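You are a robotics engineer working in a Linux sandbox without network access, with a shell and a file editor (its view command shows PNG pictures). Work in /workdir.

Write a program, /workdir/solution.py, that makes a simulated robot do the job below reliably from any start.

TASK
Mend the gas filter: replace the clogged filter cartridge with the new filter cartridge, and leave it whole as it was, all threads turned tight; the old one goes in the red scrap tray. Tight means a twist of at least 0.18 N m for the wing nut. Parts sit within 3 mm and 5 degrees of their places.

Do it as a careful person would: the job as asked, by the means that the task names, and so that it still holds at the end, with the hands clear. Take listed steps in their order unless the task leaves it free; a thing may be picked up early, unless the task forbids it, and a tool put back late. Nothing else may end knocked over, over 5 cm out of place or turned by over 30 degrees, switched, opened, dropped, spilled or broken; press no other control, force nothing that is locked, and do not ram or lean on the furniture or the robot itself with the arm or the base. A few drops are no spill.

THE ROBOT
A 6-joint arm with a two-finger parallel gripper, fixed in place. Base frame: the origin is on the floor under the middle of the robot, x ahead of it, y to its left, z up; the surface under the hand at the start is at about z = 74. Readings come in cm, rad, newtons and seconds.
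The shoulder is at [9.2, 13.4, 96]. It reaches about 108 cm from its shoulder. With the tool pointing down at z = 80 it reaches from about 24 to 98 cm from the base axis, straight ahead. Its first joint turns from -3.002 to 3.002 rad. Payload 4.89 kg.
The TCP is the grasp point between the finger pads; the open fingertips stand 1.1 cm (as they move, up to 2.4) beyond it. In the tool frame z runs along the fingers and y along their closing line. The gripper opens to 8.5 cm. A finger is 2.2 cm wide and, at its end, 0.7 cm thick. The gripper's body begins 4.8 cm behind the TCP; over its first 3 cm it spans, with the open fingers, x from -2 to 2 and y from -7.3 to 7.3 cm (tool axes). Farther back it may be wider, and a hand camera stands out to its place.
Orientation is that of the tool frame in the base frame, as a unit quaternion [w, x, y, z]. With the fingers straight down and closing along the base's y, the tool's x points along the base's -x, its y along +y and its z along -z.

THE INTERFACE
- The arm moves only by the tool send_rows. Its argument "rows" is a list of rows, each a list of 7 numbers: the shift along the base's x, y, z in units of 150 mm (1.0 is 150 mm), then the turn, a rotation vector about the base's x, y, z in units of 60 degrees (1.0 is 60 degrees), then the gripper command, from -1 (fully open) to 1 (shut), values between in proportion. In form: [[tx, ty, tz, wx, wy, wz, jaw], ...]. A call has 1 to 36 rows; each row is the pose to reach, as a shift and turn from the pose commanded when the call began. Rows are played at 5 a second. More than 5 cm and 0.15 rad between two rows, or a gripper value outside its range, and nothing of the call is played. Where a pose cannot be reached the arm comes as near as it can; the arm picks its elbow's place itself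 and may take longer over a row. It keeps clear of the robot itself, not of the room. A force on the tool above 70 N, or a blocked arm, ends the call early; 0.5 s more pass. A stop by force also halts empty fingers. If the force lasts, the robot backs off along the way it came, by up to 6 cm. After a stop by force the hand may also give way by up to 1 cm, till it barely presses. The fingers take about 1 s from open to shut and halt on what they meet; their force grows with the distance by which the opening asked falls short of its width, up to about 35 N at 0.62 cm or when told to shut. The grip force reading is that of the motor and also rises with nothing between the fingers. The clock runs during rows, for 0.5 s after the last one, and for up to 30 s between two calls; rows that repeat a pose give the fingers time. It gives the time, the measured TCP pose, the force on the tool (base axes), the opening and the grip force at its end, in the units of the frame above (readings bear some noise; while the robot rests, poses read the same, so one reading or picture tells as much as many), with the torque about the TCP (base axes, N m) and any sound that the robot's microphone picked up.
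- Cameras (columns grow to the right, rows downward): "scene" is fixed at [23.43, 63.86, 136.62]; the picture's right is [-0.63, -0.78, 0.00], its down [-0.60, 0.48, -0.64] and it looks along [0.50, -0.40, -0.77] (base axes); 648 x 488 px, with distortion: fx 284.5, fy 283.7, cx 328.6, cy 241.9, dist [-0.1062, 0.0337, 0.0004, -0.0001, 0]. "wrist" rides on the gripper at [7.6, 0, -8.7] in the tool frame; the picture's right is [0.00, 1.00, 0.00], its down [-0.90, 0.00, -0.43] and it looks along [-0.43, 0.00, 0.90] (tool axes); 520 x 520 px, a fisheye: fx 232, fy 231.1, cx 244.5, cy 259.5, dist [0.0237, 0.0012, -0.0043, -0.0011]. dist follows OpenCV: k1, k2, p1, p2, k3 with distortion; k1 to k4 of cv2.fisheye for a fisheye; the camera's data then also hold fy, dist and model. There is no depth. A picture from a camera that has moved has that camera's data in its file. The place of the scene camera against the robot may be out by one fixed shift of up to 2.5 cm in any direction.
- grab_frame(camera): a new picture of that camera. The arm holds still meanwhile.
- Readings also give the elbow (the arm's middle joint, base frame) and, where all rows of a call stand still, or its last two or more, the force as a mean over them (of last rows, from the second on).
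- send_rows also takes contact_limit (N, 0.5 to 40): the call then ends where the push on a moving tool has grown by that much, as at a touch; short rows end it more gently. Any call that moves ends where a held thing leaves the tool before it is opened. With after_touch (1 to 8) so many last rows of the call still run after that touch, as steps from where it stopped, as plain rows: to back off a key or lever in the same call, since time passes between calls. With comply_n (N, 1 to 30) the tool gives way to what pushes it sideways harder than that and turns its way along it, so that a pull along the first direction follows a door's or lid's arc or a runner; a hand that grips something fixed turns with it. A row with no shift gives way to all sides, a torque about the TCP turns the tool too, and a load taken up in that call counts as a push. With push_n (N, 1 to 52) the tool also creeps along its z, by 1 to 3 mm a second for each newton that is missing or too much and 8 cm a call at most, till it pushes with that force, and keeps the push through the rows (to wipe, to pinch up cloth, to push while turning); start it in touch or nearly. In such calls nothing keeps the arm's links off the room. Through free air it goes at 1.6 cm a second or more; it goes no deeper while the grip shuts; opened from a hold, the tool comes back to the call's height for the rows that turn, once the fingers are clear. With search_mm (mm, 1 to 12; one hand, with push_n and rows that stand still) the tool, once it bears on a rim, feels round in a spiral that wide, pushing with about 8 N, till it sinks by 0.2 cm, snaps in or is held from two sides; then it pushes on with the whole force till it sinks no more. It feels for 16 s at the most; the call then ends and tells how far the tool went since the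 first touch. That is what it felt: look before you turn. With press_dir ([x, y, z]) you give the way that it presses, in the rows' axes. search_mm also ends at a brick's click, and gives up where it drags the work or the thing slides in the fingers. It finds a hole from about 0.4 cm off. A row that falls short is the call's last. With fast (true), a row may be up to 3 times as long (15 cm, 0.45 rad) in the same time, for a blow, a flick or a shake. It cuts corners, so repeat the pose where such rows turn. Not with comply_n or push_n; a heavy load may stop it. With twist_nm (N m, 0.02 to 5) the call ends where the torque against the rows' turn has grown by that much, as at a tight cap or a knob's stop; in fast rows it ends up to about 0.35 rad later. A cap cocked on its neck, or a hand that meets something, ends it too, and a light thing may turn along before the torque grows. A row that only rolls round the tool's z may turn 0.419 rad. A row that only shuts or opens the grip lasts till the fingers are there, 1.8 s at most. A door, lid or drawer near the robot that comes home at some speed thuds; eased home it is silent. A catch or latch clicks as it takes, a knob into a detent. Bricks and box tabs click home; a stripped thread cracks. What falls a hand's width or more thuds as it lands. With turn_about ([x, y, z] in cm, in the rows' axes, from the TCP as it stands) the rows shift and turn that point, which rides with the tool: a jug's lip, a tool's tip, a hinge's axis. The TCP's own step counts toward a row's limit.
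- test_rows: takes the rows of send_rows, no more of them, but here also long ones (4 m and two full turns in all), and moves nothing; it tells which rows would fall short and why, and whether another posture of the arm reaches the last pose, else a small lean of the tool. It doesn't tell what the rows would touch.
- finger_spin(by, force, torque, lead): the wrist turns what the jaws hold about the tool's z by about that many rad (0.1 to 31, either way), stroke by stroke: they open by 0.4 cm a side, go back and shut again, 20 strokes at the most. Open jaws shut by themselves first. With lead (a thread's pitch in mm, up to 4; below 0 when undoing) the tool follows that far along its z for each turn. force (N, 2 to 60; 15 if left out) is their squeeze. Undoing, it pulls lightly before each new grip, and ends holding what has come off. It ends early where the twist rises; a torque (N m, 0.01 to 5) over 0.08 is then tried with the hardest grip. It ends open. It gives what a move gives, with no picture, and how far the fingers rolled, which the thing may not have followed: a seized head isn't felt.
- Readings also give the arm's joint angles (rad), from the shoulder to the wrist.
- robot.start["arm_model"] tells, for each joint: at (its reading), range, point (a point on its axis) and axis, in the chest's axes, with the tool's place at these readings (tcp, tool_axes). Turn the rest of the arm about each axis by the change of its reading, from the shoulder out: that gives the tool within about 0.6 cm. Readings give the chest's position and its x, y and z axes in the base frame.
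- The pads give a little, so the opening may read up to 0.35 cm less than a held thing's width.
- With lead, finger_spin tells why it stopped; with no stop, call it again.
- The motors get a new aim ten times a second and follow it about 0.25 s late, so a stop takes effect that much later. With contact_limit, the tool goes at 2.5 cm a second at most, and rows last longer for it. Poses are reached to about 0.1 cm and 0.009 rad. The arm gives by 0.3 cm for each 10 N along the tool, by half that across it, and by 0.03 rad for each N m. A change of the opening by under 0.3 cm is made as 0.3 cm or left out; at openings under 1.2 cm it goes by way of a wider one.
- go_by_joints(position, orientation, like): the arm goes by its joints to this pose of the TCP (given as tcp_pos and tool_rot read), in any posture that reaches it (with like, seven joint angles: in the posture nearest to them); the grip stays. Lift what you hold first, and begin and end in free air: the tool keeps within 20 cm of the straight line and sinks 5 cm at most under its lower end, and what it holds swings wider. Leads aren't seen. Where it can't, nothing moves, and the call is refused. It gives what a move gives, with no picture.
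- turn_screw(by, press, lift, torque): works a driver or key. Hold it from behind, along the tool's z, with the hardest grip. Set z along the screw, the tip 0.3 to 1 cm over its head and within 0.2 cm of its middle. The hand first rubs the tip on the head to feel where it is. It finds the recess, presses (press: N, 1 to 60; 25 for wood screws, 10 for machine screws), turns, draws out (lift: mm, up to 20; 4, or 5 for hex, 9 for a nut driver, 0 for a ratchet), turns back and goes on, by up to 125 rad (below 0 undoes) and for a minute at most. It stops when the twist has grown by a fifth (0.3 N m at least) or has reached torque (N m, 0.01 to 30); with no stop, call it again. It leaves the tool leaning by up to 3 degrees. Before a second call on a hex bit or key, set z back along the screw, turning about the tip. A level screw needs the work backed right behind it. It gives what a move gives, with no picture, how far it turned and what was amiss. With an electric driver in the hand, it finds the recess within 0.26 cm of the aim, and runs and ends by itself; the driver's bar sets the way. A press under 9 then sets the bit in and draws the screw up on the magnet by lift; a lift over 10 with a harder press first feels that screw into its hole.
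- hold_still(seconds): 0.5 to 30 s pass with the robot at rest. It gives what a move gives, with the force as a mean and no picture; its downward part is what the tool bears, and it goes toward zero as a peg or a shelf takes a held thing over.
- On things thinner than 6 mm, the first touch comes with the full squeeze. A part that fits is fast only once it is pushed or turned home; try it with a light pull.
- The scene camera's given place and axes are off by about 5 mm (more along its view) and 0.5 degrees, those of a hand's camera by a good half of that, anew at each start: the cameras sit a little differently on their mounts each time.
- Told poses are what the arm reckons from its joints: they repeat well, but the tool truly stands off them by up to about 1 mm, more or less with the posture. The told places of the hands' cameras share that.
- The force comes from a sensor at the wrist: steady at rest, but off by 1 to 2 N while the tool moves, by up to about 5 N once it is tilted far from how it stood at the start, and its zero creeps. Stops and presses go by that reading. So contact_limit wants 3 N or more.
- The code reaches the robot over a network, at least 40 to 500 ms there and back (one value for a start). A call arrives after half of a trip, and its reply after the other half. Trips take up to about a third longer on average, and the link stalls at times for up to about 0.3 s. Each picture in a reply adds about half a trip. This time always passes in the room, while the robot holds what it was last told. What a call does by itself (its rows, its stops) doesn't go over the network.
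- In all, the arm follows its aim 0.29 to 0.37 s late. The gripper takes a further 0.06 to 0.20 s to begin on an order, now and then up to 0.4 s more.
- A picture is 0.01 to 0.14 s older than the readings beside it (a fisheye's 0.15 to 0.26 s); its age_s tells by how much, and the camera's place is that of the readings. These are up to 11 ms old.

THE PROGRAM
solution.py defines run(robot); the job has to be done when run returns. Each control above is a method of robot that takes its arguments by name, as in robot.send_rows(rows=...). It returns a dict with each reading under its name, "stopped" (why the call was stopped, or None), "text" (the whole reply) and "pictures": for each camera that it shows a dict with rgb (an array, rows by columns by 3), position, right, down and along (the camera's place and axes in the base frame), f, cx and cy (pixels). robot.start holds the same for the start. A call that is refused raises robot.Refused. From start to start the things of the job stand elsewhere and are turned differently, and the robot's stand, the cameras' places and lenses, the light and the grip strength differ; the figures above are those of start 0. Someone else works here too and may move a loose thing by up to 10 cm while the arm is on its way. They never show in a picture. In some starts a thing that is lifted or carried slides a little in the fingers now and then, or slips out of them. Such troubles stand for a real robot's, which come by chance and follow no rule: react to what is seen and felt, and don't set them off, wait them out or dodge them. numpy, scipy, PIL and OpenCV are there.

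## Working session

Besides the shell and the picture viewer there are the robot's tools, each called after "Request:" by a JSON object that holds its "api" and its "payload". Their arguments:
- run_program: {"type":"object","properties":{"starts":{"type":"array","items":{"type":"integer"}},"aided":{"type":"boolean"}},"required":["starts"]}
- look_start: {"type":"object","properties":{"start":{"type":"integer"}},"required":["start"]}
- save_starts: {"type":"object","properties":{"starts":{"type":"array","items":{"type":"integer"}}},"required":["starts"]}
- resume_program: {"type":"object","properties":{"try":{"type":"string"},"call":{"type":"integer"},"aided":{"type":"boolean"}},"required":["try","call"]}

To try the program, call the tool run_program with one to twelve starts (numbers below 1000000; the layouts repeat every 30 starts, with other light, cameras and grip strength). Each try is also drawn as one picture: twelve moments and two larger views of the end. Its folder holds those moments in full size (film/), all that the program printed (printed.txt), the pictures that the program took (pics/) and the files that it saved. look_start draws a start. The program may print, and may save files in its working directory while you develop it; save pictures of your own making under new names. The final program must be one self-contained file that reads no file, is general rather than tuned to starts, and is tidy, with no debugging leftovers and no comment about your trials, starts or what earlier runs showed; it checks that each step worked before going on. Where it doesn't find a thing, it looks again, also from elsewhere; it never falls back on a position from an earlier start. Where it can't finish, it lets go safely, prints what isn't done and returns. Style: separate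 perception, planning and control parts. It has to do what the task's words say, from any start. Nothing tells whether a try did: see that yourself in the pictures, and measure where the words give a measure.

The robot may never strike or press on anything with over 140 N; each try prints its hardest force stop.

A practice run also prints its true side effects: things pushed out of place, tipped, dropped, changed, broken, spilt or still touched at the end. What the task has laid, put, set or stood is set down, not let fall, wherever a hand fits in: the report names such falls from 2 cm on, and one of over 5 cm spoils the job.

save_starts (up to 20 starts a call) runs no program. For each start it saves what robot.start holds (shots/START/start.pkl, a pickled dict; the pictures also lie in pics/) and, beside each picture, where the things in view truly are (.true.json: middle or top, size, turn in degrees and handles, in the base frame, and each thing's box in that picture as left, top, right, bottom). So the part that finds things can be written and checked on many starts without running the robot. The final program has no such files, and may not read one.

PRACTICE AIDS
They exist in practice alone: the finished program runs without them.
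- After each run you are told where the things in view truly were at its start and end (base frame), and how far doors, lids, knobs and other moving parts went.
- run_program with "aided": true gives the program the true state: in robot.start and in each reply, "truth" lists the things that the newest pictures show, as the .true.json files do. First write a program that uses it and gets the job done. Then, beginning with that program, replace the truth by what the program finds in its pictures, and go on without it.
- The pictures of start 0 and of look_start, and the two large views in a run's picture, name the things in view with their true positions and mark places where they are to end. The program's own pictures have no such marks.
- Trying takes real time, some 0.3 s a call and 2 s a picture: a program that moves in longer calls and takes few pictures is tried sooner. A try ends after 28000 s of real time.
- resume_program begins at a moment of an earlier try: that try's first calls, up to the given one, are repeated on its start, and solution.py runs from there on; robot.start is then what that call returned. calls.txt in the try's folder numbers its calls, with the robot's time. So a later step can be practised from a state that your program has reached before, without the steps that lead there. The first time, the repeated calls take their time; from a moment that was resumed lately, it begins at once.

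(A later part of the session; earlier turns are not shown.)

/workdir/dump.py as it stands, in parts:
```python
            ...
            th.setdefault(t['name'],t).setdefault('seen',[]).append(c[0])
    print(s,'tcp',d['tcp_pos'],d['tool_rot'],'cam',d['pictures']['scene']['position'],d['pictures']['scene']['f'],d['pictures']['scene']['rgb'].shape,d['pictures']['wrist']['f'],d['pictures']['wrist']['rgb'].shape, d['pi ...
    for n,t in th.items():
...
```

View /tmp/sc0.png

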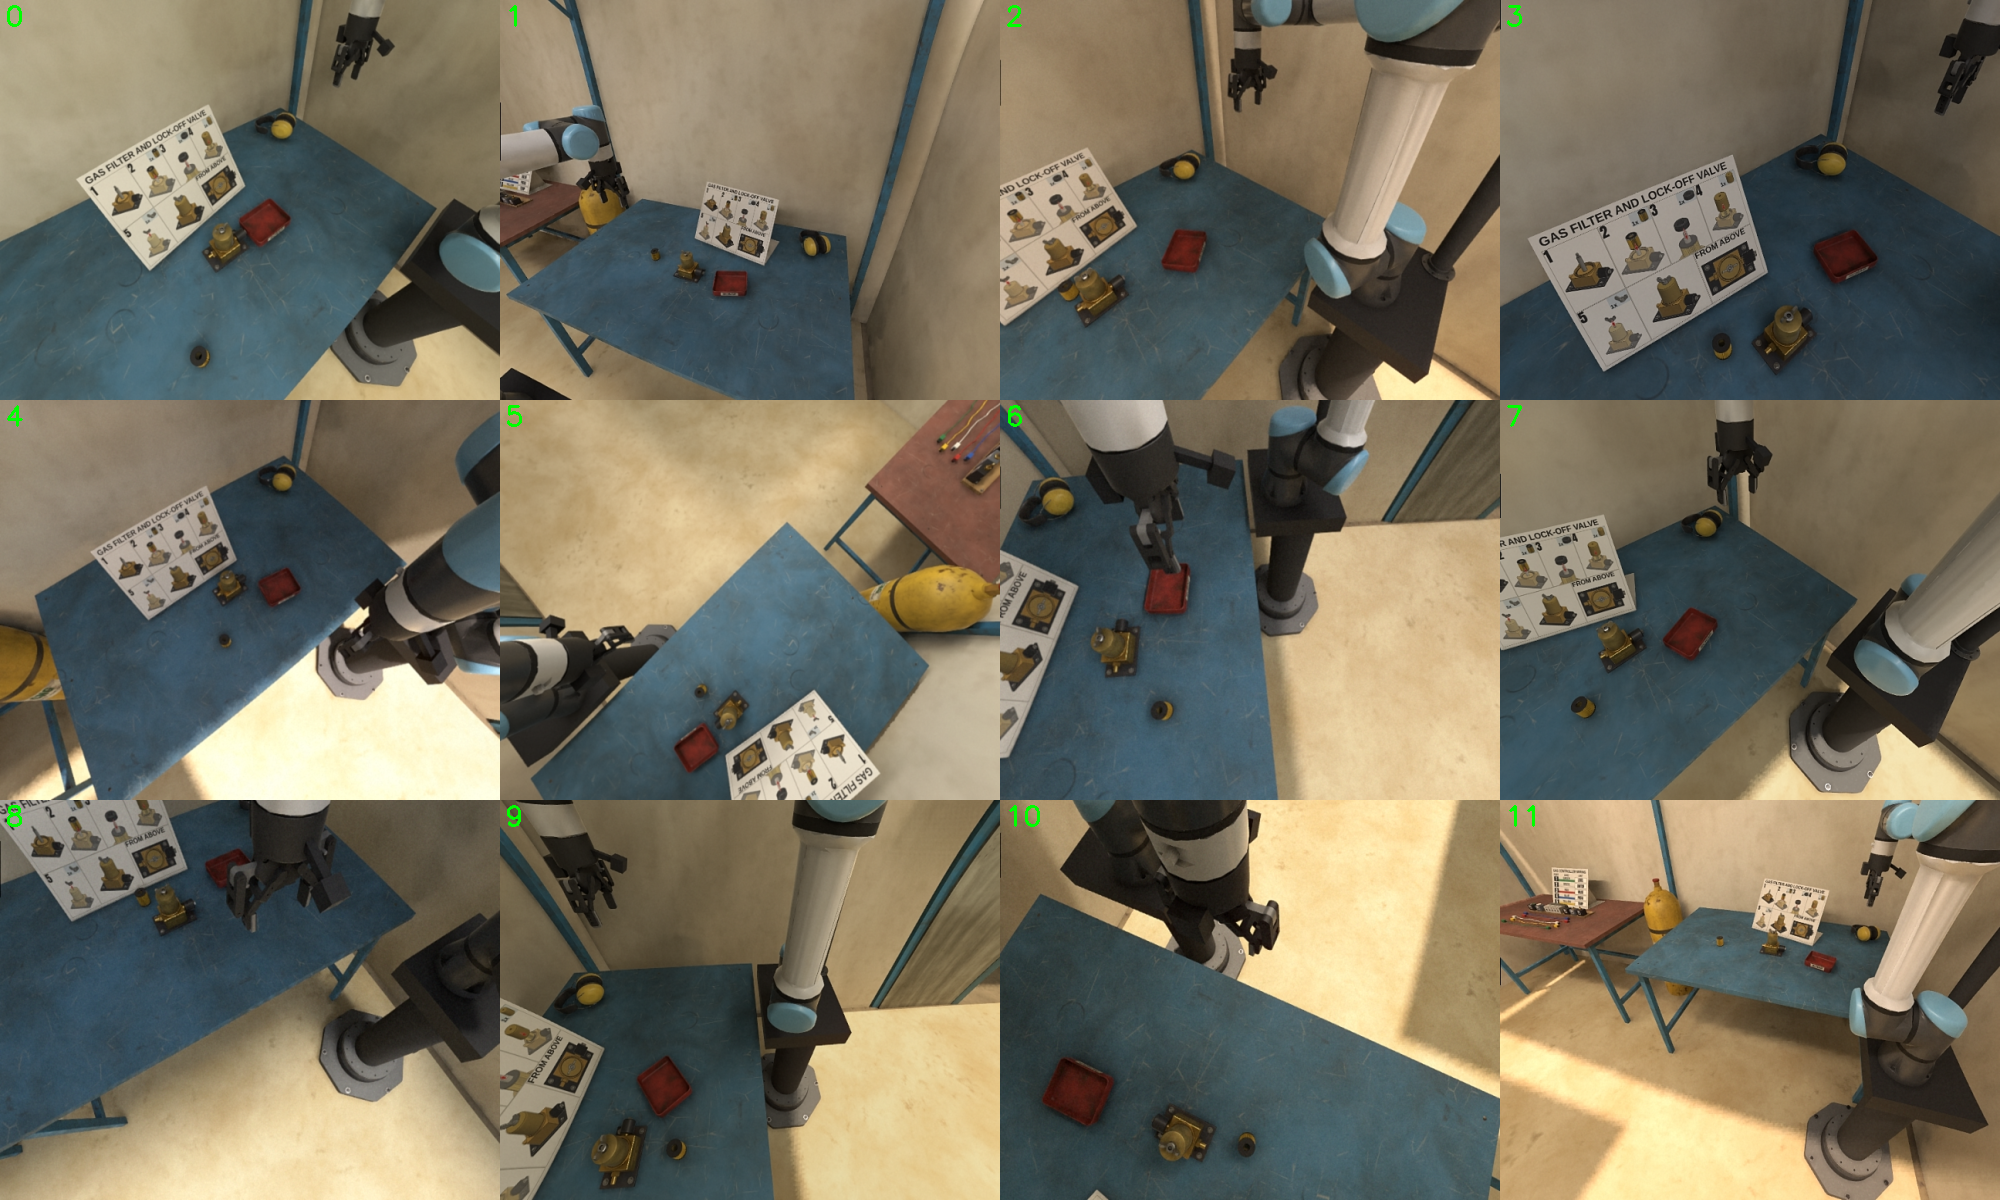

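View /tmp/sc1.png

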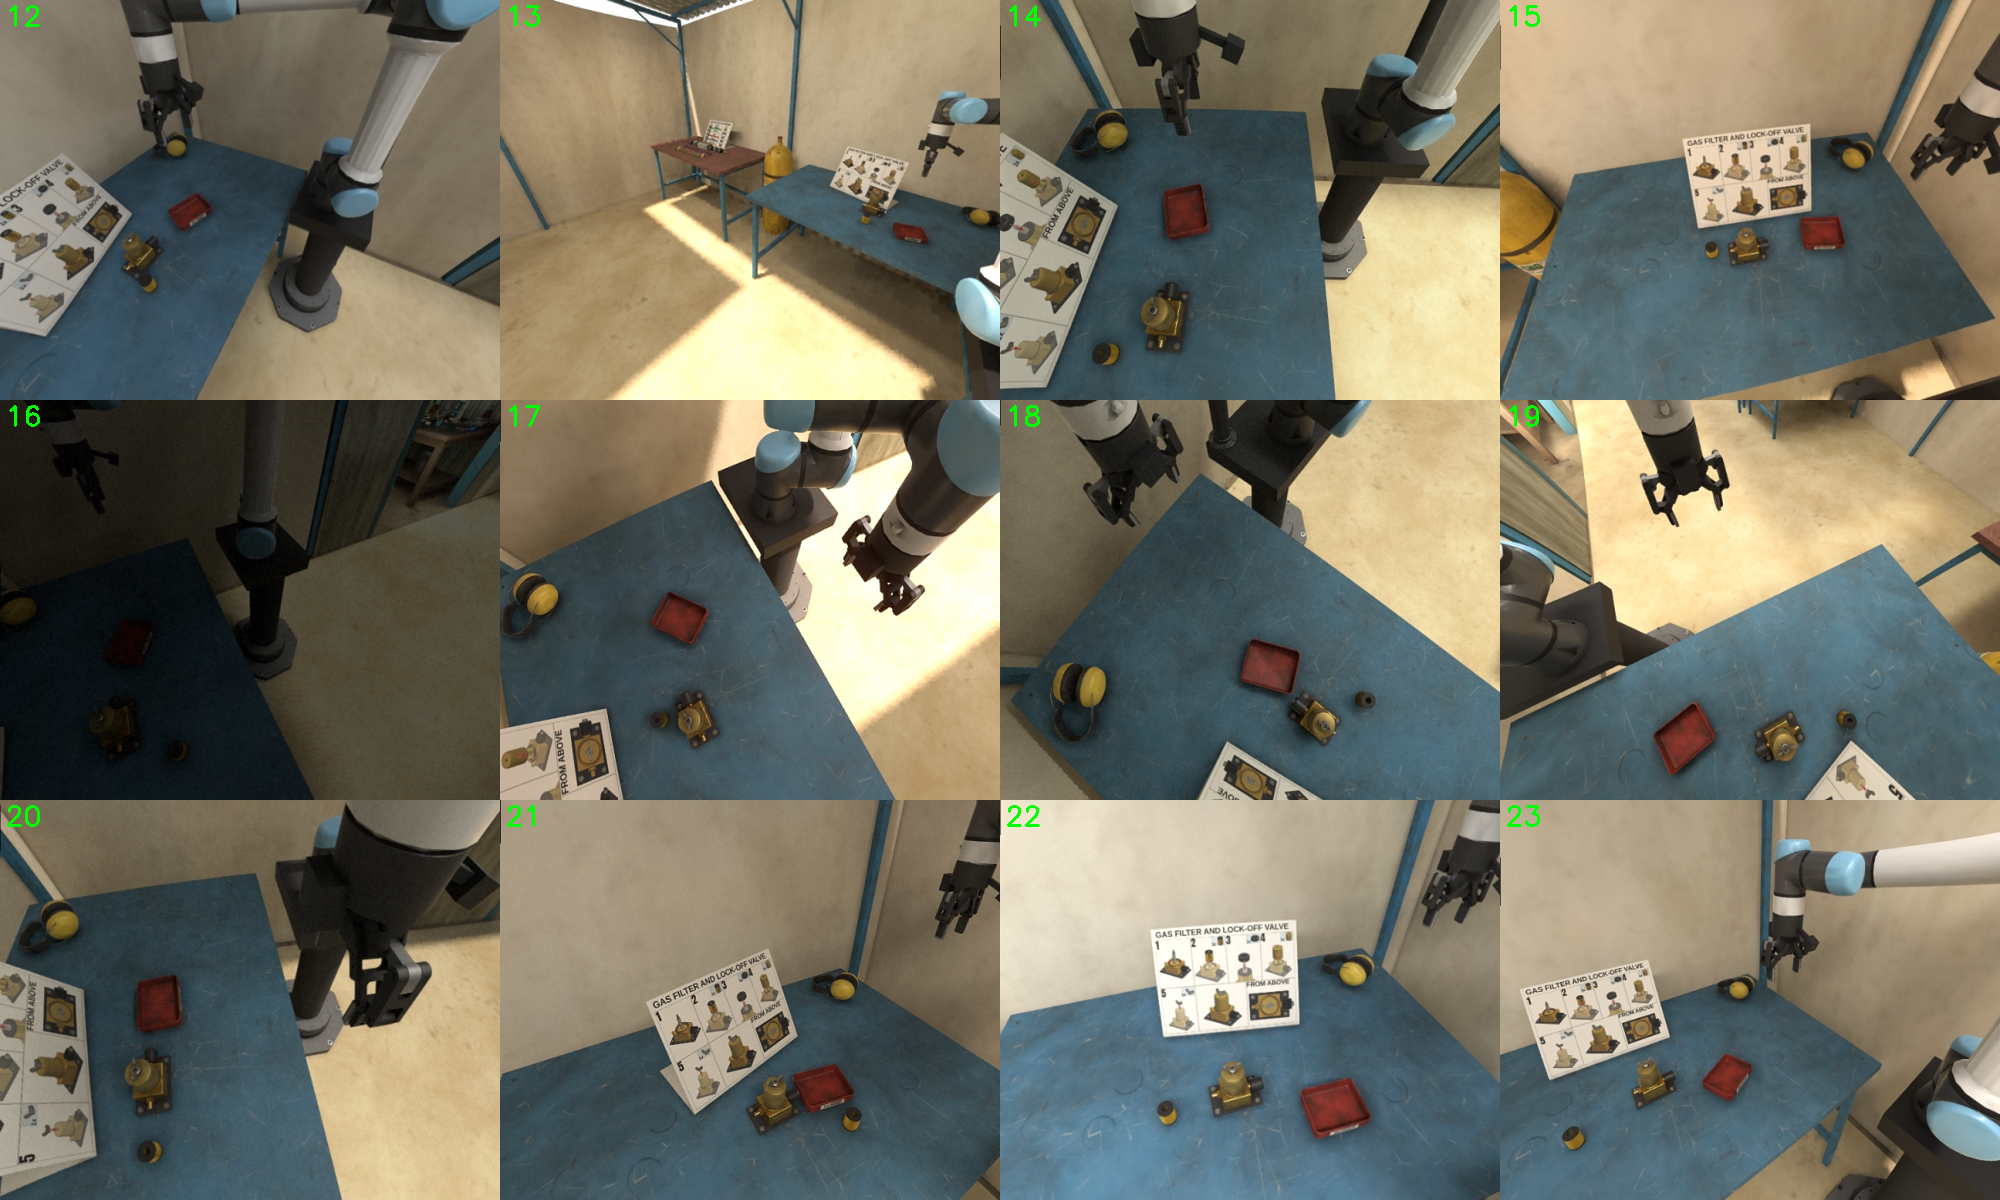

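View /tmp/wr0.png

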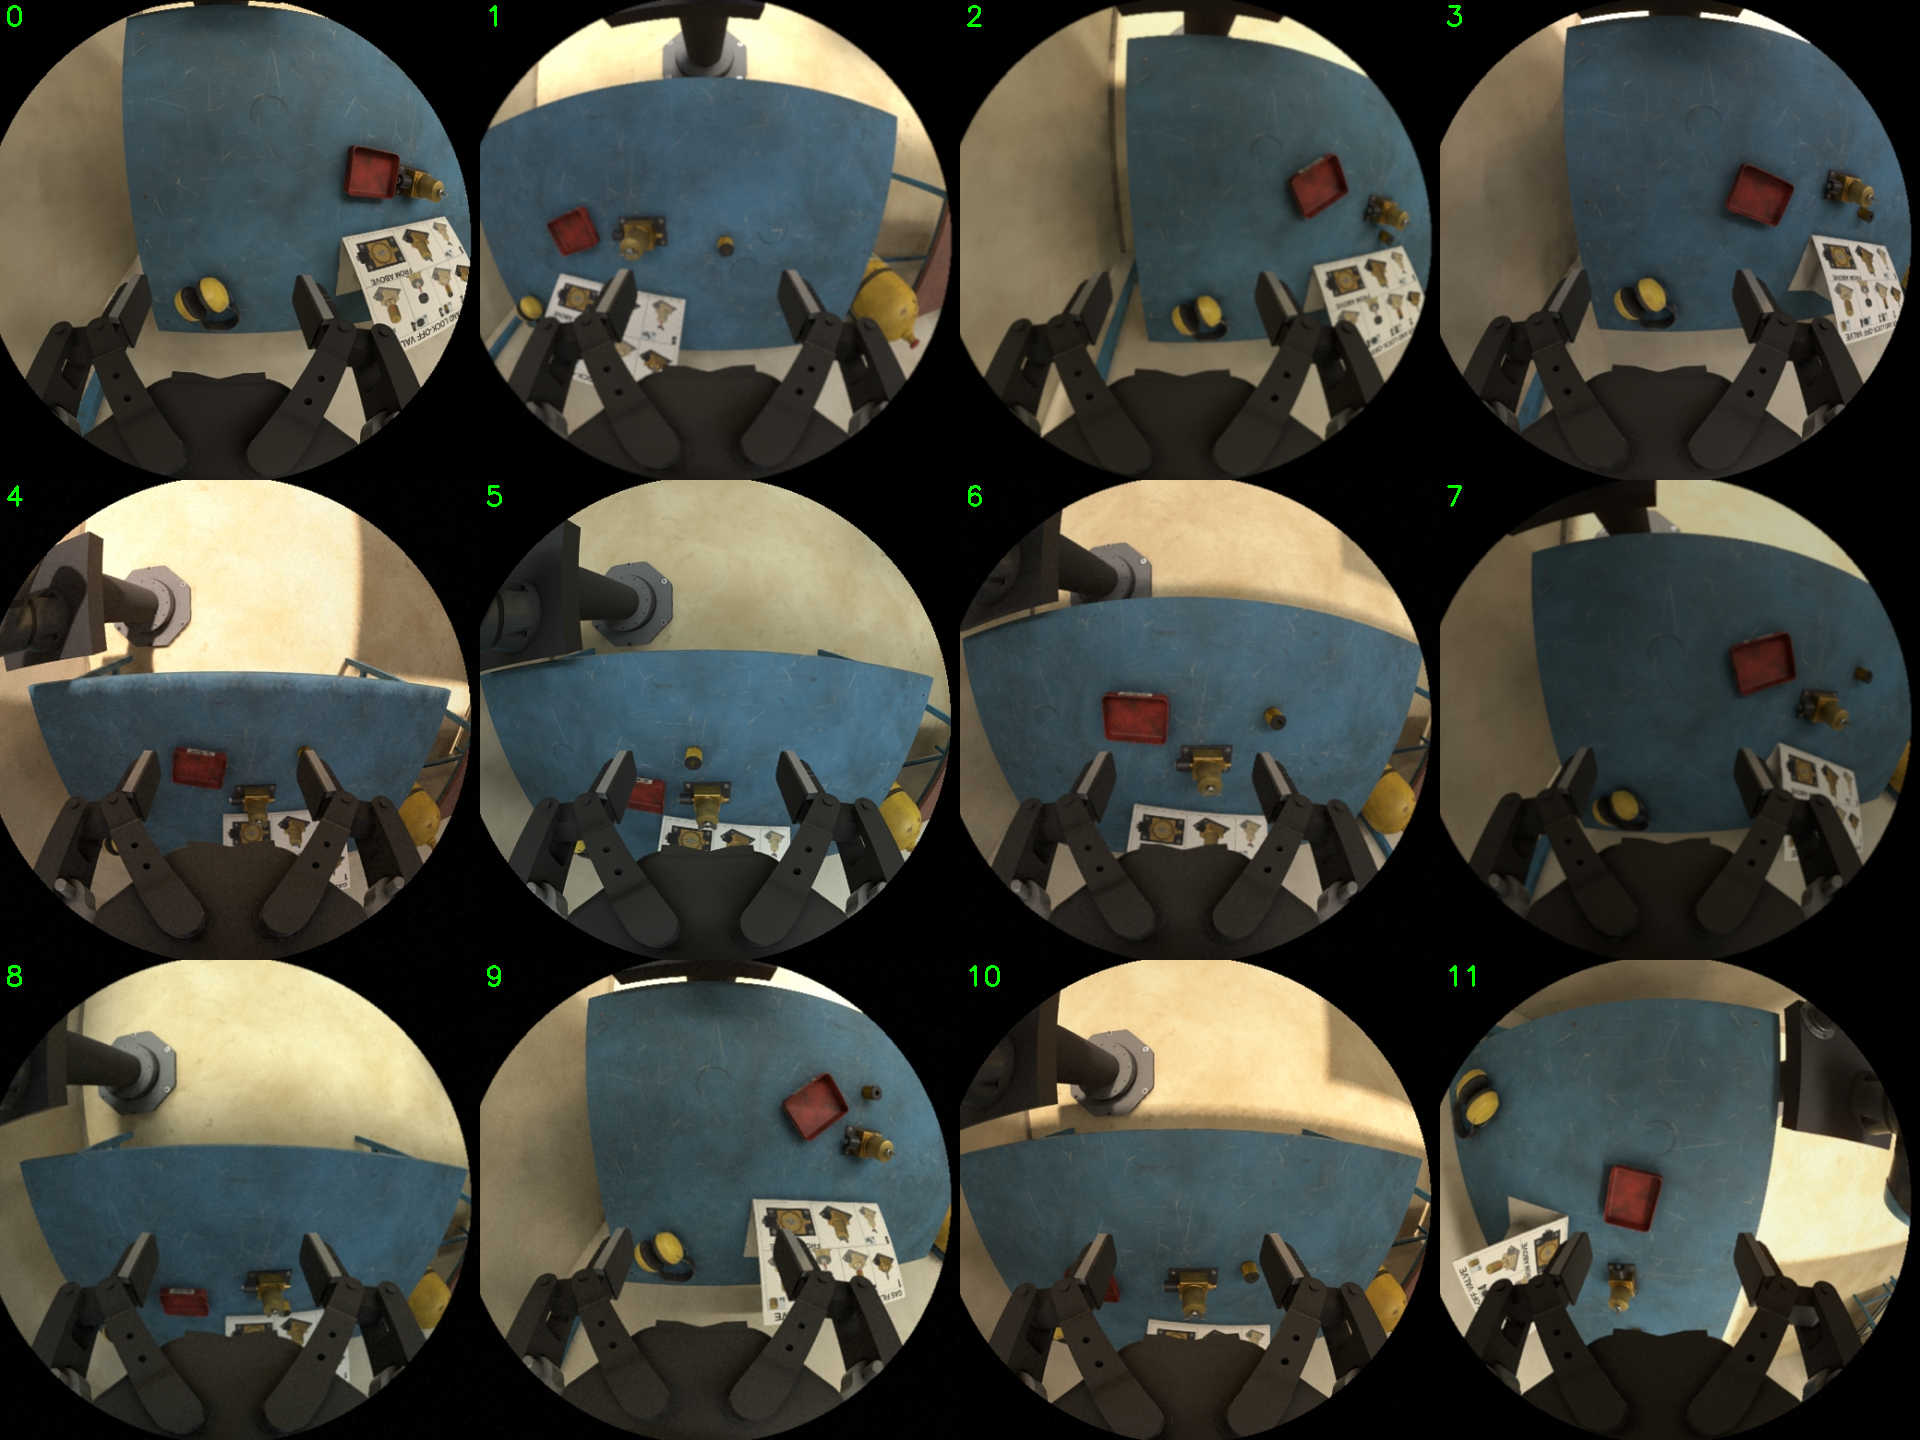

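```bash
mkdir -p /workdir/dev; cd /workdir/dev; cat > base.py <<'E'
import numpy as np, pickle
from scipy.spatial.transform import Rotation as Rot

def quat_R(q): return Rot.from_quat([q[1],q[2],q[3],q[0]]).as_matrix()
def R_quat(R):
    q=Rot.from_matrix(R).as_quat(); return [float(q[3]),float(q[0]),float(q[1]),float(q[2])]
DOWN=np.diag([-1.,1.,-1.])
def down(yaw,pitch=0.0):
    return Rot.from_euler('z',yaw).as_matrix()@Rot.from_euler('y',-pitch).as_matrix()@DOWN
def jaw_for(w): return float(np.clip(1-2*w/8.5,-1,1))

class Arm:
    def __init__(s,robot):
        s.r=robot; s.last=robot.start; s.sync(); s.jaw=-1.0; s.n=0; s.shots=[]
    def sync(s):
        s.p=np.array(s.last['tcp_pos'],float); s.R=quat_R(s.last['tool_rot'])
    def show(s,tag,full=False):
        r=s.last
        if full: print(tag,'\n   '+r['text'].replace('\n','\n   '))
        else: print(tag,'t',r['clock'],'p',r['tcp_pos'],'cmd',np.round(s.p,2),'F',r['force'],'T',r['ft_torque'],'w',r['width'],'g',r['gripper_force'],'j6',r['joint angles'][-1],r['stopped'], 'pics',list(r.get('pictures',{})))
    def move(s,p=None,R=None,jaw=None,step=3.0,rstep=0.12,hold=0,tag='move',full=False,**kw):
        p=s.p if p is None else np.array(p,float); R=s.R if R is None else R
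        if jaw is not None: s.jaw=jaw
        while True:
            d=p-s.p; w=Rot.from_matrix(R@s.R.T).as_rotvec()
            n=max(1,int(np.ceil(max(np.linalg.norm(d)/step,np.linalg.norm(w)/rstep))))
            m=min(n,36-hold)
            rows=[[*(d*k/n/15),*(w*k/n/np.radians(60)),s.jaw] for k in range(1,m+1)]
            if m==n: rows+= [rows[-1]]*hold
            s.last=s.r.send_rows(rows=[[float(x) for x in r] for r in rows],**kw)
            s.p=s.p+d*m/n; s.R=Rot.from_rotvec(w*m/n).as_matrix()@s.R
            s.show(tag,full)
            if s.last['stopped']: s.sync(); break
            if m==n: break
        return s.last
    def shot(s,tag,cam='wrist'):
        r=s.r.grab_frame(camera=cam)
        pic=r['pictures'][cam]
        pickle.dump({'pic':pic,'truth':r.get('truth'),'last':{k:v for k,v in s.last.items() if k!='pictures'}},open(f'shot_{s.n:02d}_{tag}.pkl','wb')); s.n+=1
        return r
def truth(r,name):
    t=r['truth']
    if isinstance(t,dict): t=t.get('things',t)
    for x in t:
        if x['name']==name: return x
E
cat > e1.py <<'E'
def run(robot):
    a=Arm(robot)
    print(robot.start['truth'])
    print([x for x in dir(robot) if not x.startswith('_')])
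    c=np.array(truth(robot.start,'filter bowl')['centre'])
    a.move([c[0]-8,c[1],108],down(0),full=True)
    r=a.shot('high'); print(r.keys()); print(r['text']); print(r['truth'])
    for dy in (12,0,-12):
        a.move([c[0]+10,c[1]+dy,102],down(0,np.radians(35)))
        a.shot('leaf')
    for dy in (-12,0,12):
        a.move([c[0]+10,c[1]+dy,94],down(0,np.radians(30)))
        a.shot('leaf')
    a.move([c[0],c[1],100],down(0))
    a.shot('top')
    a.move([c[0],c[1],90],down(0))
    a.shot('top')
    a.move([c[0]+7.6,c[1],90],down(0))
    a.shot('top')
    a.move([c[0]-6,c[1],90],down(0,np.radians(30)))
    a.move([c[0]-8,c[1],82],down(0,np.radians(40)))
    a.shot('side')
    a.move([c[0]-8,c[1],100],down(0))
E
cat base.py e1.py > ../solution.py
```

```text
(no output)
```

Request:
{"api": "run_program", "payload": {"starts": [0], "aided": true}}

```text
start 0: the program ran to its end; ended at 27 s after 24 calls; force stops 0; side effects: none; picture: runs/004_start0/film.png
truly, at the start (base frame, cm): new filter cartridge middle [35.7, 69.8, 76.2], turned 162.0 degrees; filter bowl middle [54.5, 50.0, 81.3], turned -90.0 degrees; wing nut middle [54.5, 50.0, 85.4], turned -90.0 degrees; scrap top [53.9, 34.8, 74.4], turned -90.0 degrees; ear defenders middle [90.0, -2.0, 78.1], turned -60.0 degrees
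truly, at the end (base frame, cm): new filter cartridge middle [35.7, 69.8, 76.2], turned 162.0 degrees; filter bowl middle [54.5, 50.0, 81.3], turned -90.0 degrees; wing nut middle [54.5, 50.0, 85.4], turned -90.0 degrees; scrap top [53.9, 34.8, 74.4], turned -90.0 degrees; red scrap tray middle [53.9, 34.8, 75.5], turned -90.0 degrees; filter leaflet middle [76.2, 52.6, 87.3], turned -79.0 degrees
 axes: [[1.0, 0.0001, 0.0], [-0.0001, 1.0, 0.0], [0.0, 0.0, 1.0]]
dict_keys(['stopped', 'text', 'taken', 'truth', 'pictures'])
taken
[{'name': 'new filter cartridge', 'centre': [35.7, 69.8, 76.2], 'size': [3.8, 3.8, 4.4], 'yaw': 162.0, 'tilt': 0, 'foot_top_z': [74.0, 78.4]}, {'name': 'filter bowl', 'centre': [54.5, 50.0, 81.3], 'size': [5.4, 5.4, 5.9], 'yaw': -90.0, 'tilt': 0, 'foot_top_z': [78.4, 84.3]}, {'name': 'wing nut', 'centre': [54.5, 50.0, 85.4], 'size': [4.4, 1.8, 2.2], 'yaw': -90.0, 'tilt': 0, 'foot_top_z': [84.3, 86.5]}, {'name': 'scrap', 'top': [53.9, 34.8, 74.4], 'size': [13.4, 10.4], 'yaw': -90.0}, {'name': 'red scrap tray', 'centre': [53.9, 34.8, 75.5], 'size': [14.0, 11.0, 3.0], 'yaw': -90.0, 'tilt': 0, 'foot_top_z': [74.0, 77.0]}, {'name': 'filter leaflet', 'centre': [76.2, 52.6, 87.3], 'size': [42.0, 19.3, 26.5], 'yaw': -79.0, 'tilt': 0, 'foot_top_z': [74.0, 100.5]}]
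move t 6.7 p [64.5, 61.93, 102.01] cmd [ 64.5  62.  102. ] F [1.8, 0.9, 0.3] T [-0.08, 0.19, -0.01] w 8.53 g 0.1 j6 0.675 None pics []
move t 8.5 p [64.5, 49.97, 102.01] cmd [ 64.5  50.  102. ] F [1.9, 1.1, 0.1] T [-0.12, 0.22, -0.05] w 8.53 g 0.1 j6 0.55 None pics []
move t 10.3 p [64.46, 37.98, 102.01] cmd [ 64.5  38.  102. ] F [1.5, 0.9, 0.1] T [-0.09, 0.16, -0.02] w 8.53 g 0.1 j6 0.4 None pics []
move t 11.8 p [64.51, 37.91, 94.01] cmd [64.5 38.  94. ] F [1.3, 0.5, 1.0] T [-0.03, 0.2, 0.0] w 8.53 g 0.0 j6 0.408 None pics []
move t 13.7 p [64.55, 49.94, 94.02] cmd [64.5 50.  94. ] F [1.3, 0.4, 0.4] T [-0.03, 0.13, 0.0] w 8.53 g 0.1 j6 0.564 None pics []
move t 15.4 p [64.46, 61.92, 94.01] cmd [64.5 62.  94. ] F [1.2, 0.5, 0.5] T [-0.03, 0.14, 0.0] w 8.53 g 0.0 j6 0.688 None pics []
move t 17.6 p [54.47, 49.99, 99.97] cmd [ 54.5  50.  100. ] F [-0.1, -0.2, -0.2] T [0.05, -0.02, -0.01] w 8.53 g 0.1 j6 0.609 None pics []
move t 19.4 p [54.53, 50.0, 90.0] cmd [54.5 50.  90. ] F [0.0, -0.1, 0.6] T [0.02, -0.01, -0.01] w 8.53 g 0.0 j6 0.609 None pics []
move t 20.9 p [62.06, 49.94, 90.02] cmd [62.1 50.  90. ] F [-0.4, -0.3, 0.1] T [0.03, -0.06, 0.0] w 8.53 g 0.0 j6 0.55 None pics []
move t 22.9 p [48.53, 49.92, 90.13] cmd [48.5 50.  90. ] F [1.0, 0.4, 0.3] T [-0.02, 0.14, 0.01] w 8.53 g 0.0 j6 0.717 None pics []
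move t 24.3 p [46.54, 49.92, 81.99] cmd [46.5 50.  82. ] F [1.2, 1.2, 0.6] T [-0.11, 0.15, -0.03] w 8.53 g 0.0 j6 0.73 None pics []
move t 26.5 p [46.5, 49.89, 100.04] cmd [ 46.5  50.  100. ] F [-0.7, -0.1, 0.5] T [0.01, -0.11, -0.02] w 8.53 g 0.0 j6 0.679 None pics []
```

```bash
cd /workdir/runs/004_start0; ls . pics film; head -40 printed.txt | cut -c1-400; cat calls.txt | cut -c1-200 | head -30
```

```text
.:
calls.txt
film
film.png
pics
printed.txt
shot_00_high.pkl
shot_01_leaf.pkl
shot_02_leaf.pkl
shot_03_leaf.pkl
shot_04_leaf.pkl
shot_05_leaf.pkl
shot_06_leaf.pkl
shot_07_top.pkl
shot_08_top.pkl
shot_09_top.pkl
shot_10_side.pkl
solution.py

film:
00_0s.png
01_0s.png
02_7s.png
03_7s.png
04_12s.png
05_12s.png
06_18s.png
07_18s.png
08_23s.png
09_23s.png
10_27s.png
11_27s.png

pics:
000_scene.json
000_scene.png
000_wrist.json
000_wrist.png
002_wrist.json
002_wrist.png
005_wrist.json
005_wrist.png
007_wrist.json
007_wrist.png
009_wrist.json
009_wrist.png
012_wrist.json
012_wrist.png
014_wrist.json
014_wrist.png
016_wrist.json
016_wrist.png
019_wrist.json
019_wrist.png
021_wrist.json
021_wrist.png
023_wrist.json
023_wrist.png
027_wrist.json
027_wrist.png
[{'name': 'new filter cartridge', 'centre': [35.7, 69.8, 76.2], 'size': [3.8, 3.8, 4.4], 'yaw': 162.0, 'tilt': 0, 'foot_top_z': [74.0, 78.4]}, {'name': 'filter bowl', 'centre': [54.5, 50.0, 81.3], 'size': [5.4, 5.4, 5.9], 'yaw': -90.0, 'tilt': 0, 'foot_top_z': [78.4, 84.3]}, {'name': 'wing nut', 'centre': [54.5, 50.0, 85.4], 'size': [4.4, 1.8, 2.2], 'yaw': -90.0, 'tilt': 0, 'foot_top_z': [84.3, 86
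['Refused', 'start']
move 
   clock: 4.2
   tcp_pos: [46.46, 49.95, 108.04]
   tool_rot: [0.0, 0.0, 1.0, -0.002]
   force: [0.5, -0.4, 0.3]
   ft_torque: [0.07, 0.04, 0.0]
   width: 8.53
   gripper_force: 0.1
   joint angles: [0.681, 0.333, 0.0, 1.337, 1.669, 1.573, 0.681]
   elbow: [16.41, 9.28, 136.21]
   joints allow a turn about the tool's z of: [2.269, -3.665]
   chest position: [0.01, 0.01, 95.99]
   chest axes: [[1.0, 0.0001, 0.0], [-0.0001, 1.0, 0.0], [0.0, 0.0, 1.0]]
dict_keys(['stopped', 'text', 'taken', 'truth', 'pictures'])
taken
[{'name': 'new filter cartridge', 'centre': [35.7, 69.8, 76.2], 'size': [3.8, 3.8, 4.4], 'yaw': 162.0, 'tilt': 0, 'foot_top_z': [74.0, 78.4]}, {'name': 'filter bowl', 'centre': [54.5, 50.0, 81.3], 'size': [5.4, 5.4, 5.9], 'yaw': -90.0, 'tilt': 0, 'foot_top_z': [78.4, 84.3]}, {'name': 'wing nut', 'centre': [54.5, 50.0, 85.4], 'size': [4.4, 1.8, 2.2], 'yaw': -90.0, 'tilt': 0, 'foot_top_z': [84.3, 86
move t 6.7 p [64.5, 61.93, 102.01] cmd [ 64.5  62.  102. ] F [1.8, 0.9, 0.3] T [-0.08, 0.19, -0.01] w 8.53 g 0.1 j6 0.675 None pics []
move t 8.5 p [64.5, 49.97, 102.01] cmd [ 64.5  50.  102. ] F [1.9, 1.1, 0.1] T [-0.12, 0.22, -0.05] w 8.53 g 0.1 j6 0.55 None pics []
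move t 10.3 p [64.46, 37.98, 102.01] cmd [ 64.5  38.  102. ] F [1.5, 0.9, 0.1] T [-0.09, 0.16, -0.02] w 8.53 g 0.1 j6 0.4 None pics []
move t 11.8 p [64.51, 37.91, 94.01] cmd [64.5 38.  94. ] F [1.3, 0.5, 1.0] T [-0.03, 0.2, 0.0] w 8.53 g 0.0 j6 0.408 None pics []
move t 13.7 p [64.55, 49.94, 94.02] cmd [64.5 50.  94. ] F [1.3, 0.4, 0.4] T [-0.03, 0.13, 0.0] w 8.53 g 0.1 j6 0.564 None pics []
move t 15.4 p [64.46, 61.92, 94.01] cmd [64.5 62.  94. ] F [1.2, 0.5, 0.5] T [-0.03, 0.14, 0.0] w 8.53 g 0.0 j6 0.688 None pics []
move t 17.6 p [54.47, 49.99, 99.97] cmd [ 54.5  50.  100. ] F [-0.1, -0.2, -0.2] T [0.05, -0.02, -0.01] w 8.53 g 0.1 j6 0.609 None pics []
move t 19.4 p [54.53, 50.0, 90.0] cmd [54.5 50.  90. ] F [0.0, -0.1, 0.6] T [0.02, -0.01, -0.01] w 8.53 g 0.0 j6 0.609 None pics []
move t 20.9 p [62.06, 49.94, 90.02] cmd [62.1 50.  90. ] F [-0.4, -0.3, 0.1] T [0.03, -0.06, 0.0] w 8.53 g 0.0 j6 0.55 None pics []
move t 22.9 p [48.53, 49.92, 90.13] cmd [48.5 50.  90. ] F [1.0, 0.4, 0.3] T [-0.02, 0.14, 0.01] w 8.53 g 0.0 j6 0.717 None pics []
move t 24.3 p [46.54, 49.92, 81.99] cmd [46.5 50.  82. ] F [1.2, 1.2, 0.6] T [-0.11, 0.15, -0.03] w 8.53 g 0.0 j6 0.73 None pics []
move t 26.5 p [46.5, 49.89, 100.04] cmd [ 46.5  50.  100. ] F [-0.7, -0.1, 0.5] T [0.01, -0.11, -0.02] w 8.53 g 0.0 j6 0.679 None pics []
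1 4.2 s send_rows
2 4.3 s grab_frame
3 6.7 s send_rows
4 6.8 s grab_frame
5 8.5 s send_rows
6 8.6 s grab_frame
7 10.3 s send_rows
8 10.4 s grab_frame
9 11.8 s send_rows
10 12.0 s grab_frame
11 13.7 s send_rows
12 13.8 s grab_frame
13 15.4 s send_rows
14 15.6 s grab_frame
15 17.6 s send_rows
16 17.7 s grab_frame
17 19.4 s send_rows
18 19.5 s grab_frame
19 20.9 s send_rows
20 21.1 s grab_frame
21 22.9 s send_rows
22 24.3 s send_rows
23 24.4 s grab_frame
24 26.5 s send_rows
```

```bash
cd /workdir/dev; cat > view.py <<'E'
import sys,pickle,glob,numpy as np,cv2
# usage: view.py out cols scale x0 y0 x1 y1 files...
out=sys.argv[1]; cols=int(sys.argv[2]); sc=float(sys.argv[3]); x0,y0,x1,y1=map(int,sys.argv[4:8])
ims=[]
for f in sys.argv[8:]:
    if f.endswith('.pkl'): im=pickle.load(open(f,'rb'))['pic']['rgb'][:,:,::-1]
    else: im=cv2.imread(f)
    im=cv2.resize(im[y0:y1,x0:x1],None,fx=sc,fy=sc,interpolation=cv2.INTER_CUBIC)
    cv2.putText(im,f.split('/')[-1][-26:-4] if len(set(g.split('/')[-3 if 'pics' in g else -2] for g in sys.argv[8:]))==1 else f.split('runs/')[-1][:-4].replace('shot_','').replace('start','s'),(3,14),0,0.5,(0,255,0),1)
    ims.append(im)
while len(ims)%cols: ims.append(ims[0]*0)
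cv2.imwrite(out,np.vstack([np.hstack(ims[i:i+cols]) for i in range(0,len(ims),cols)]))
E
R=../runs/004_start0; python3 view.py /tmp/a.png 3 1.5 40 0 460 400 $R/shot_0[1-6]*.pkl;  python3 view.py /tmp/b.png 2 2.5 100 60 400 360 $R/shot_0[7-9]*.pkl $R/shot_10*.pkl
```

```text
(no output)
```

View /tmp/a.png

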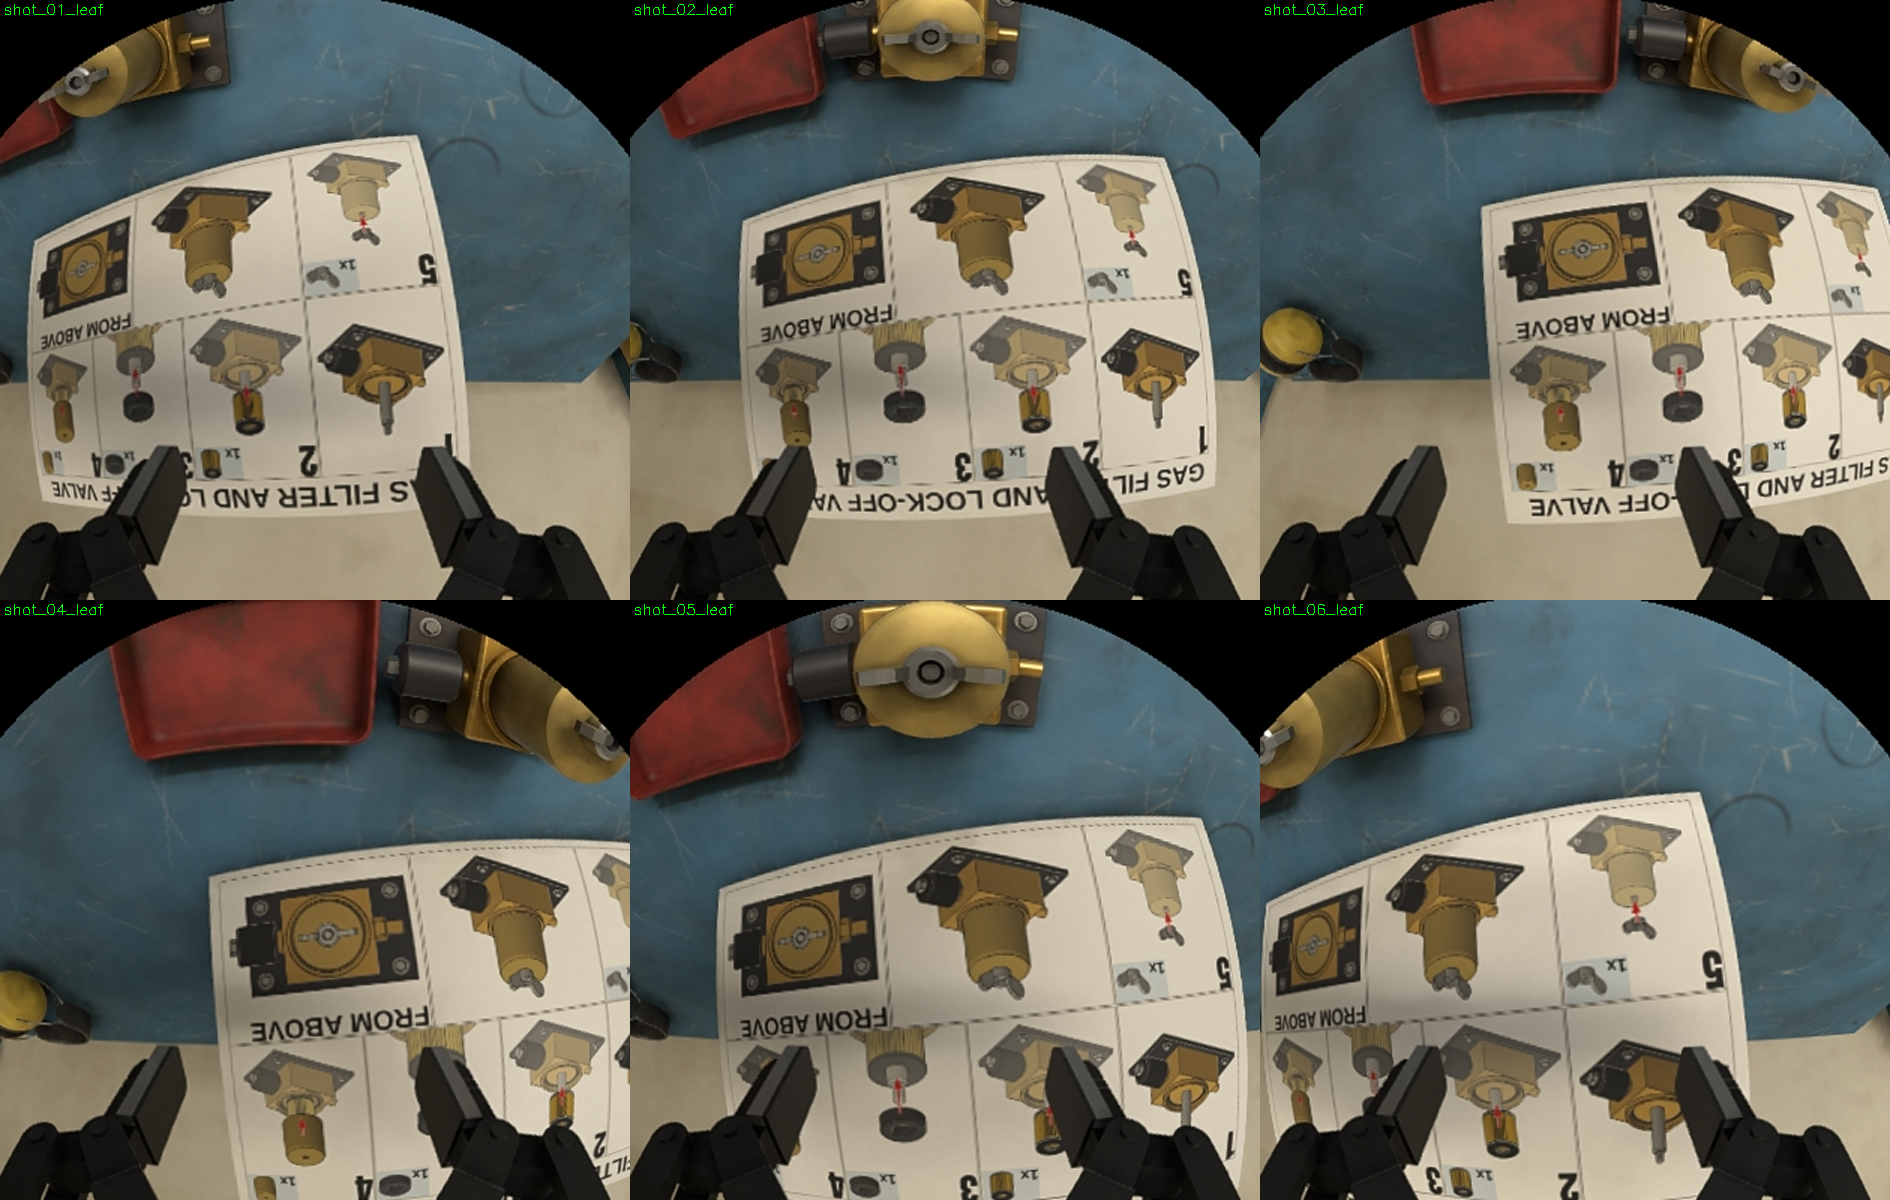

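View /tmp/b.png

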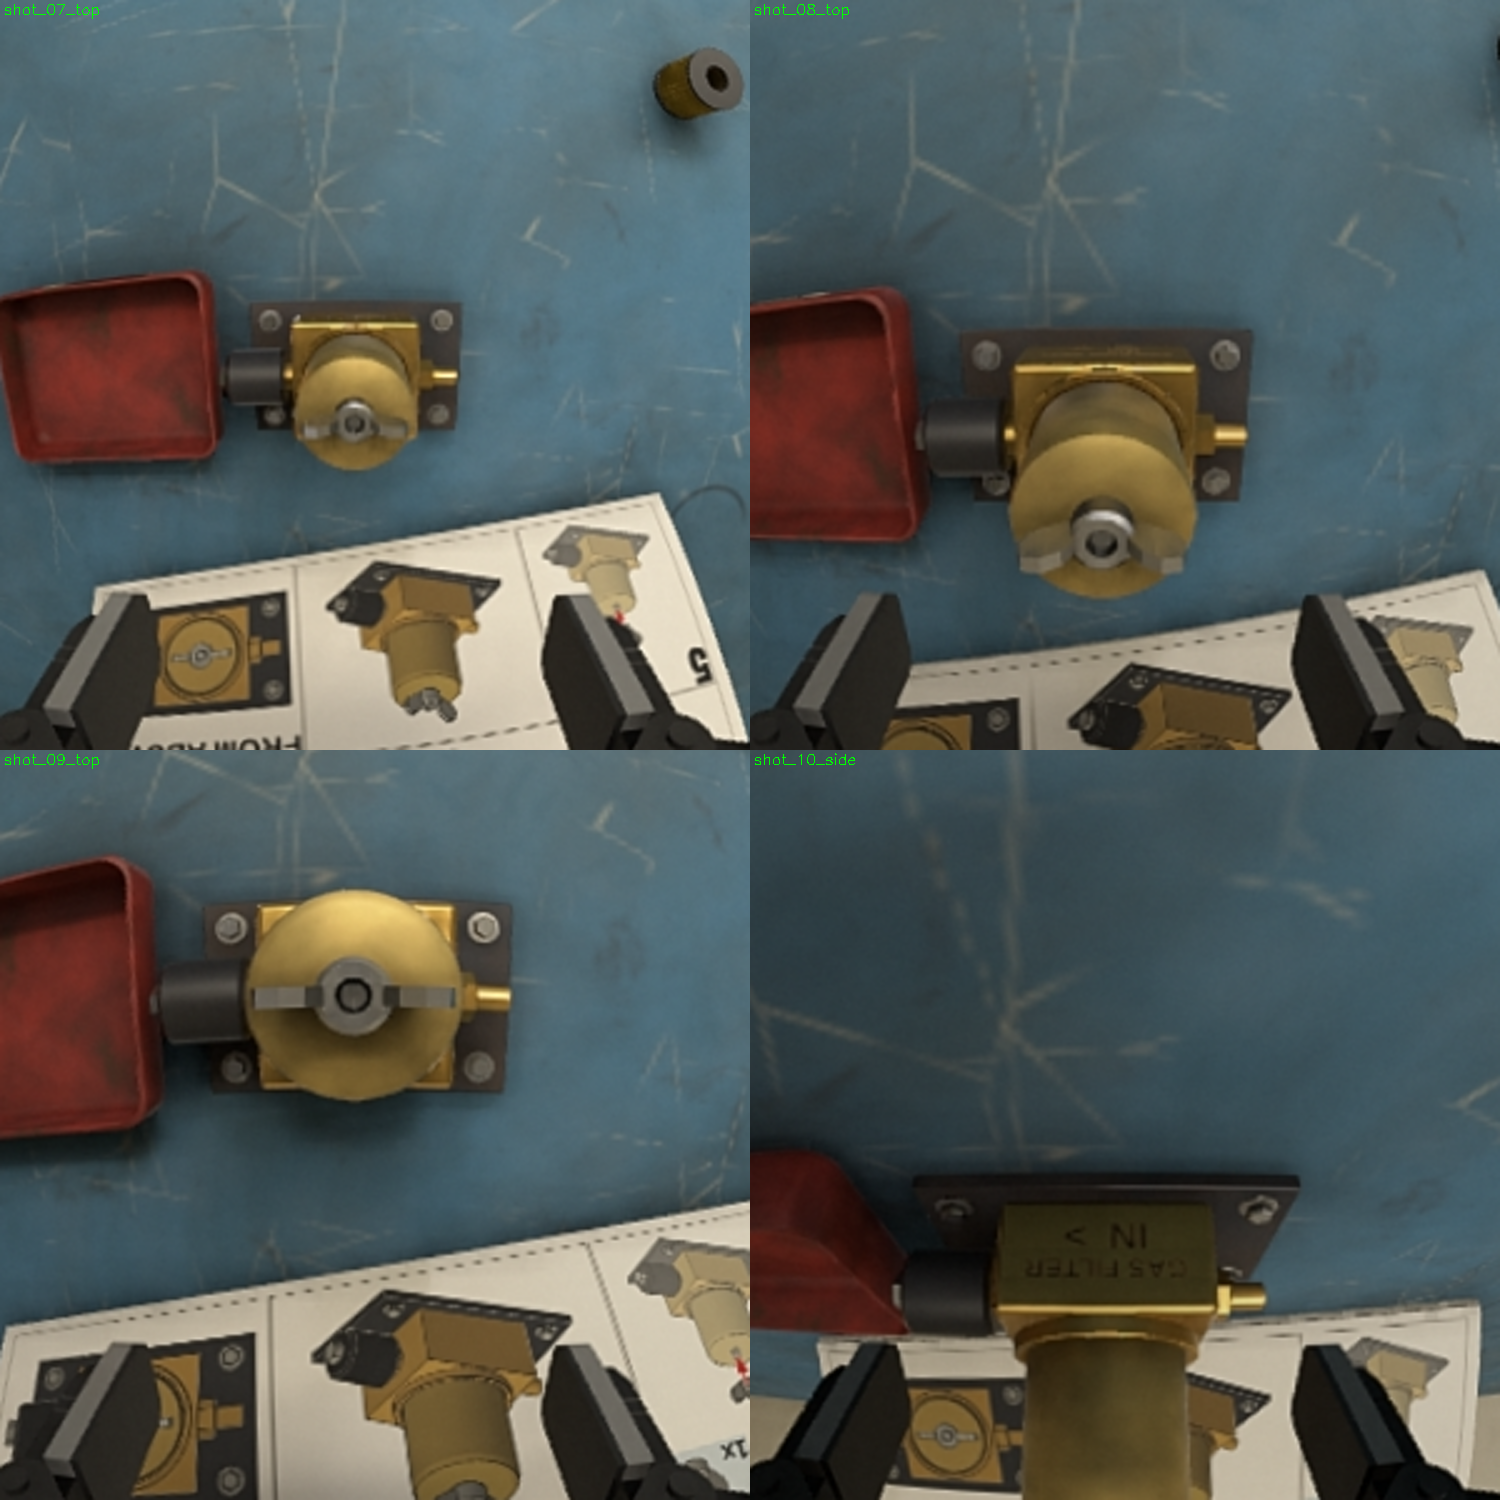

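```bash
cd /workdir/dev; cat > e2.py <<'E'
def run(robot):
    a=Arm(robot)
    c=np.array(truth(robot.start,'filter bowl')['centre'])
    a.move([c[0]-16,c[1],100],down(0))
    for w in (8.5,5.4,3.8,1.8,0):
        a.move([c[0]-16,c[1],77.5],jaw=jaw_for(w),hold=5)
        a.move([c[0]-16,c[1],74.5],step=0.15,contact_limit=4,tag='touch',full=(w==0))
        a.move(a.p+[0,0,2])
    a.move([c[0]-16,c[1],95],jaw=jaw_for(4))
    a.move([c[0],c[1],92],down(np.pi/2))
    a.move([c[0],c[1],86.9],step=1)
    a.shot('pre')
    a.move(jaw=jaw_for(1.3),hold=3,full=True)
    a.shot('grip')
    for i in range(12):
        a.move(R=Rot.from_euler('z',0.1).as_matrix()@a.R,hold=2)
    r=a.shot('turned'); print(truth(r,'wing nut'))
    a.last=robot.finger_spin(by=-6.0,force=20,lead=-1.25); a.sync(); a.show('spin',True)
    r=a.shot('spun'); print(truth(r,'wing nut'))
    a.last=robot.finger_spin(by=-12.0,force=20,lead=-1.25); a.sync(); a.show('spin',True)
    r=a.shot('spun'); print(truth(r,'wing nut'))
    a.last=robot.finger_spin(by=-31.0,force=20,lead=-1.25); a.sync(); a.show('spin',True)
    r=a.shot('spun'); print(truth(r,'wing nut'))
E
cat base.py e2.py > ../solution.py
```

```text
(no output)
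```

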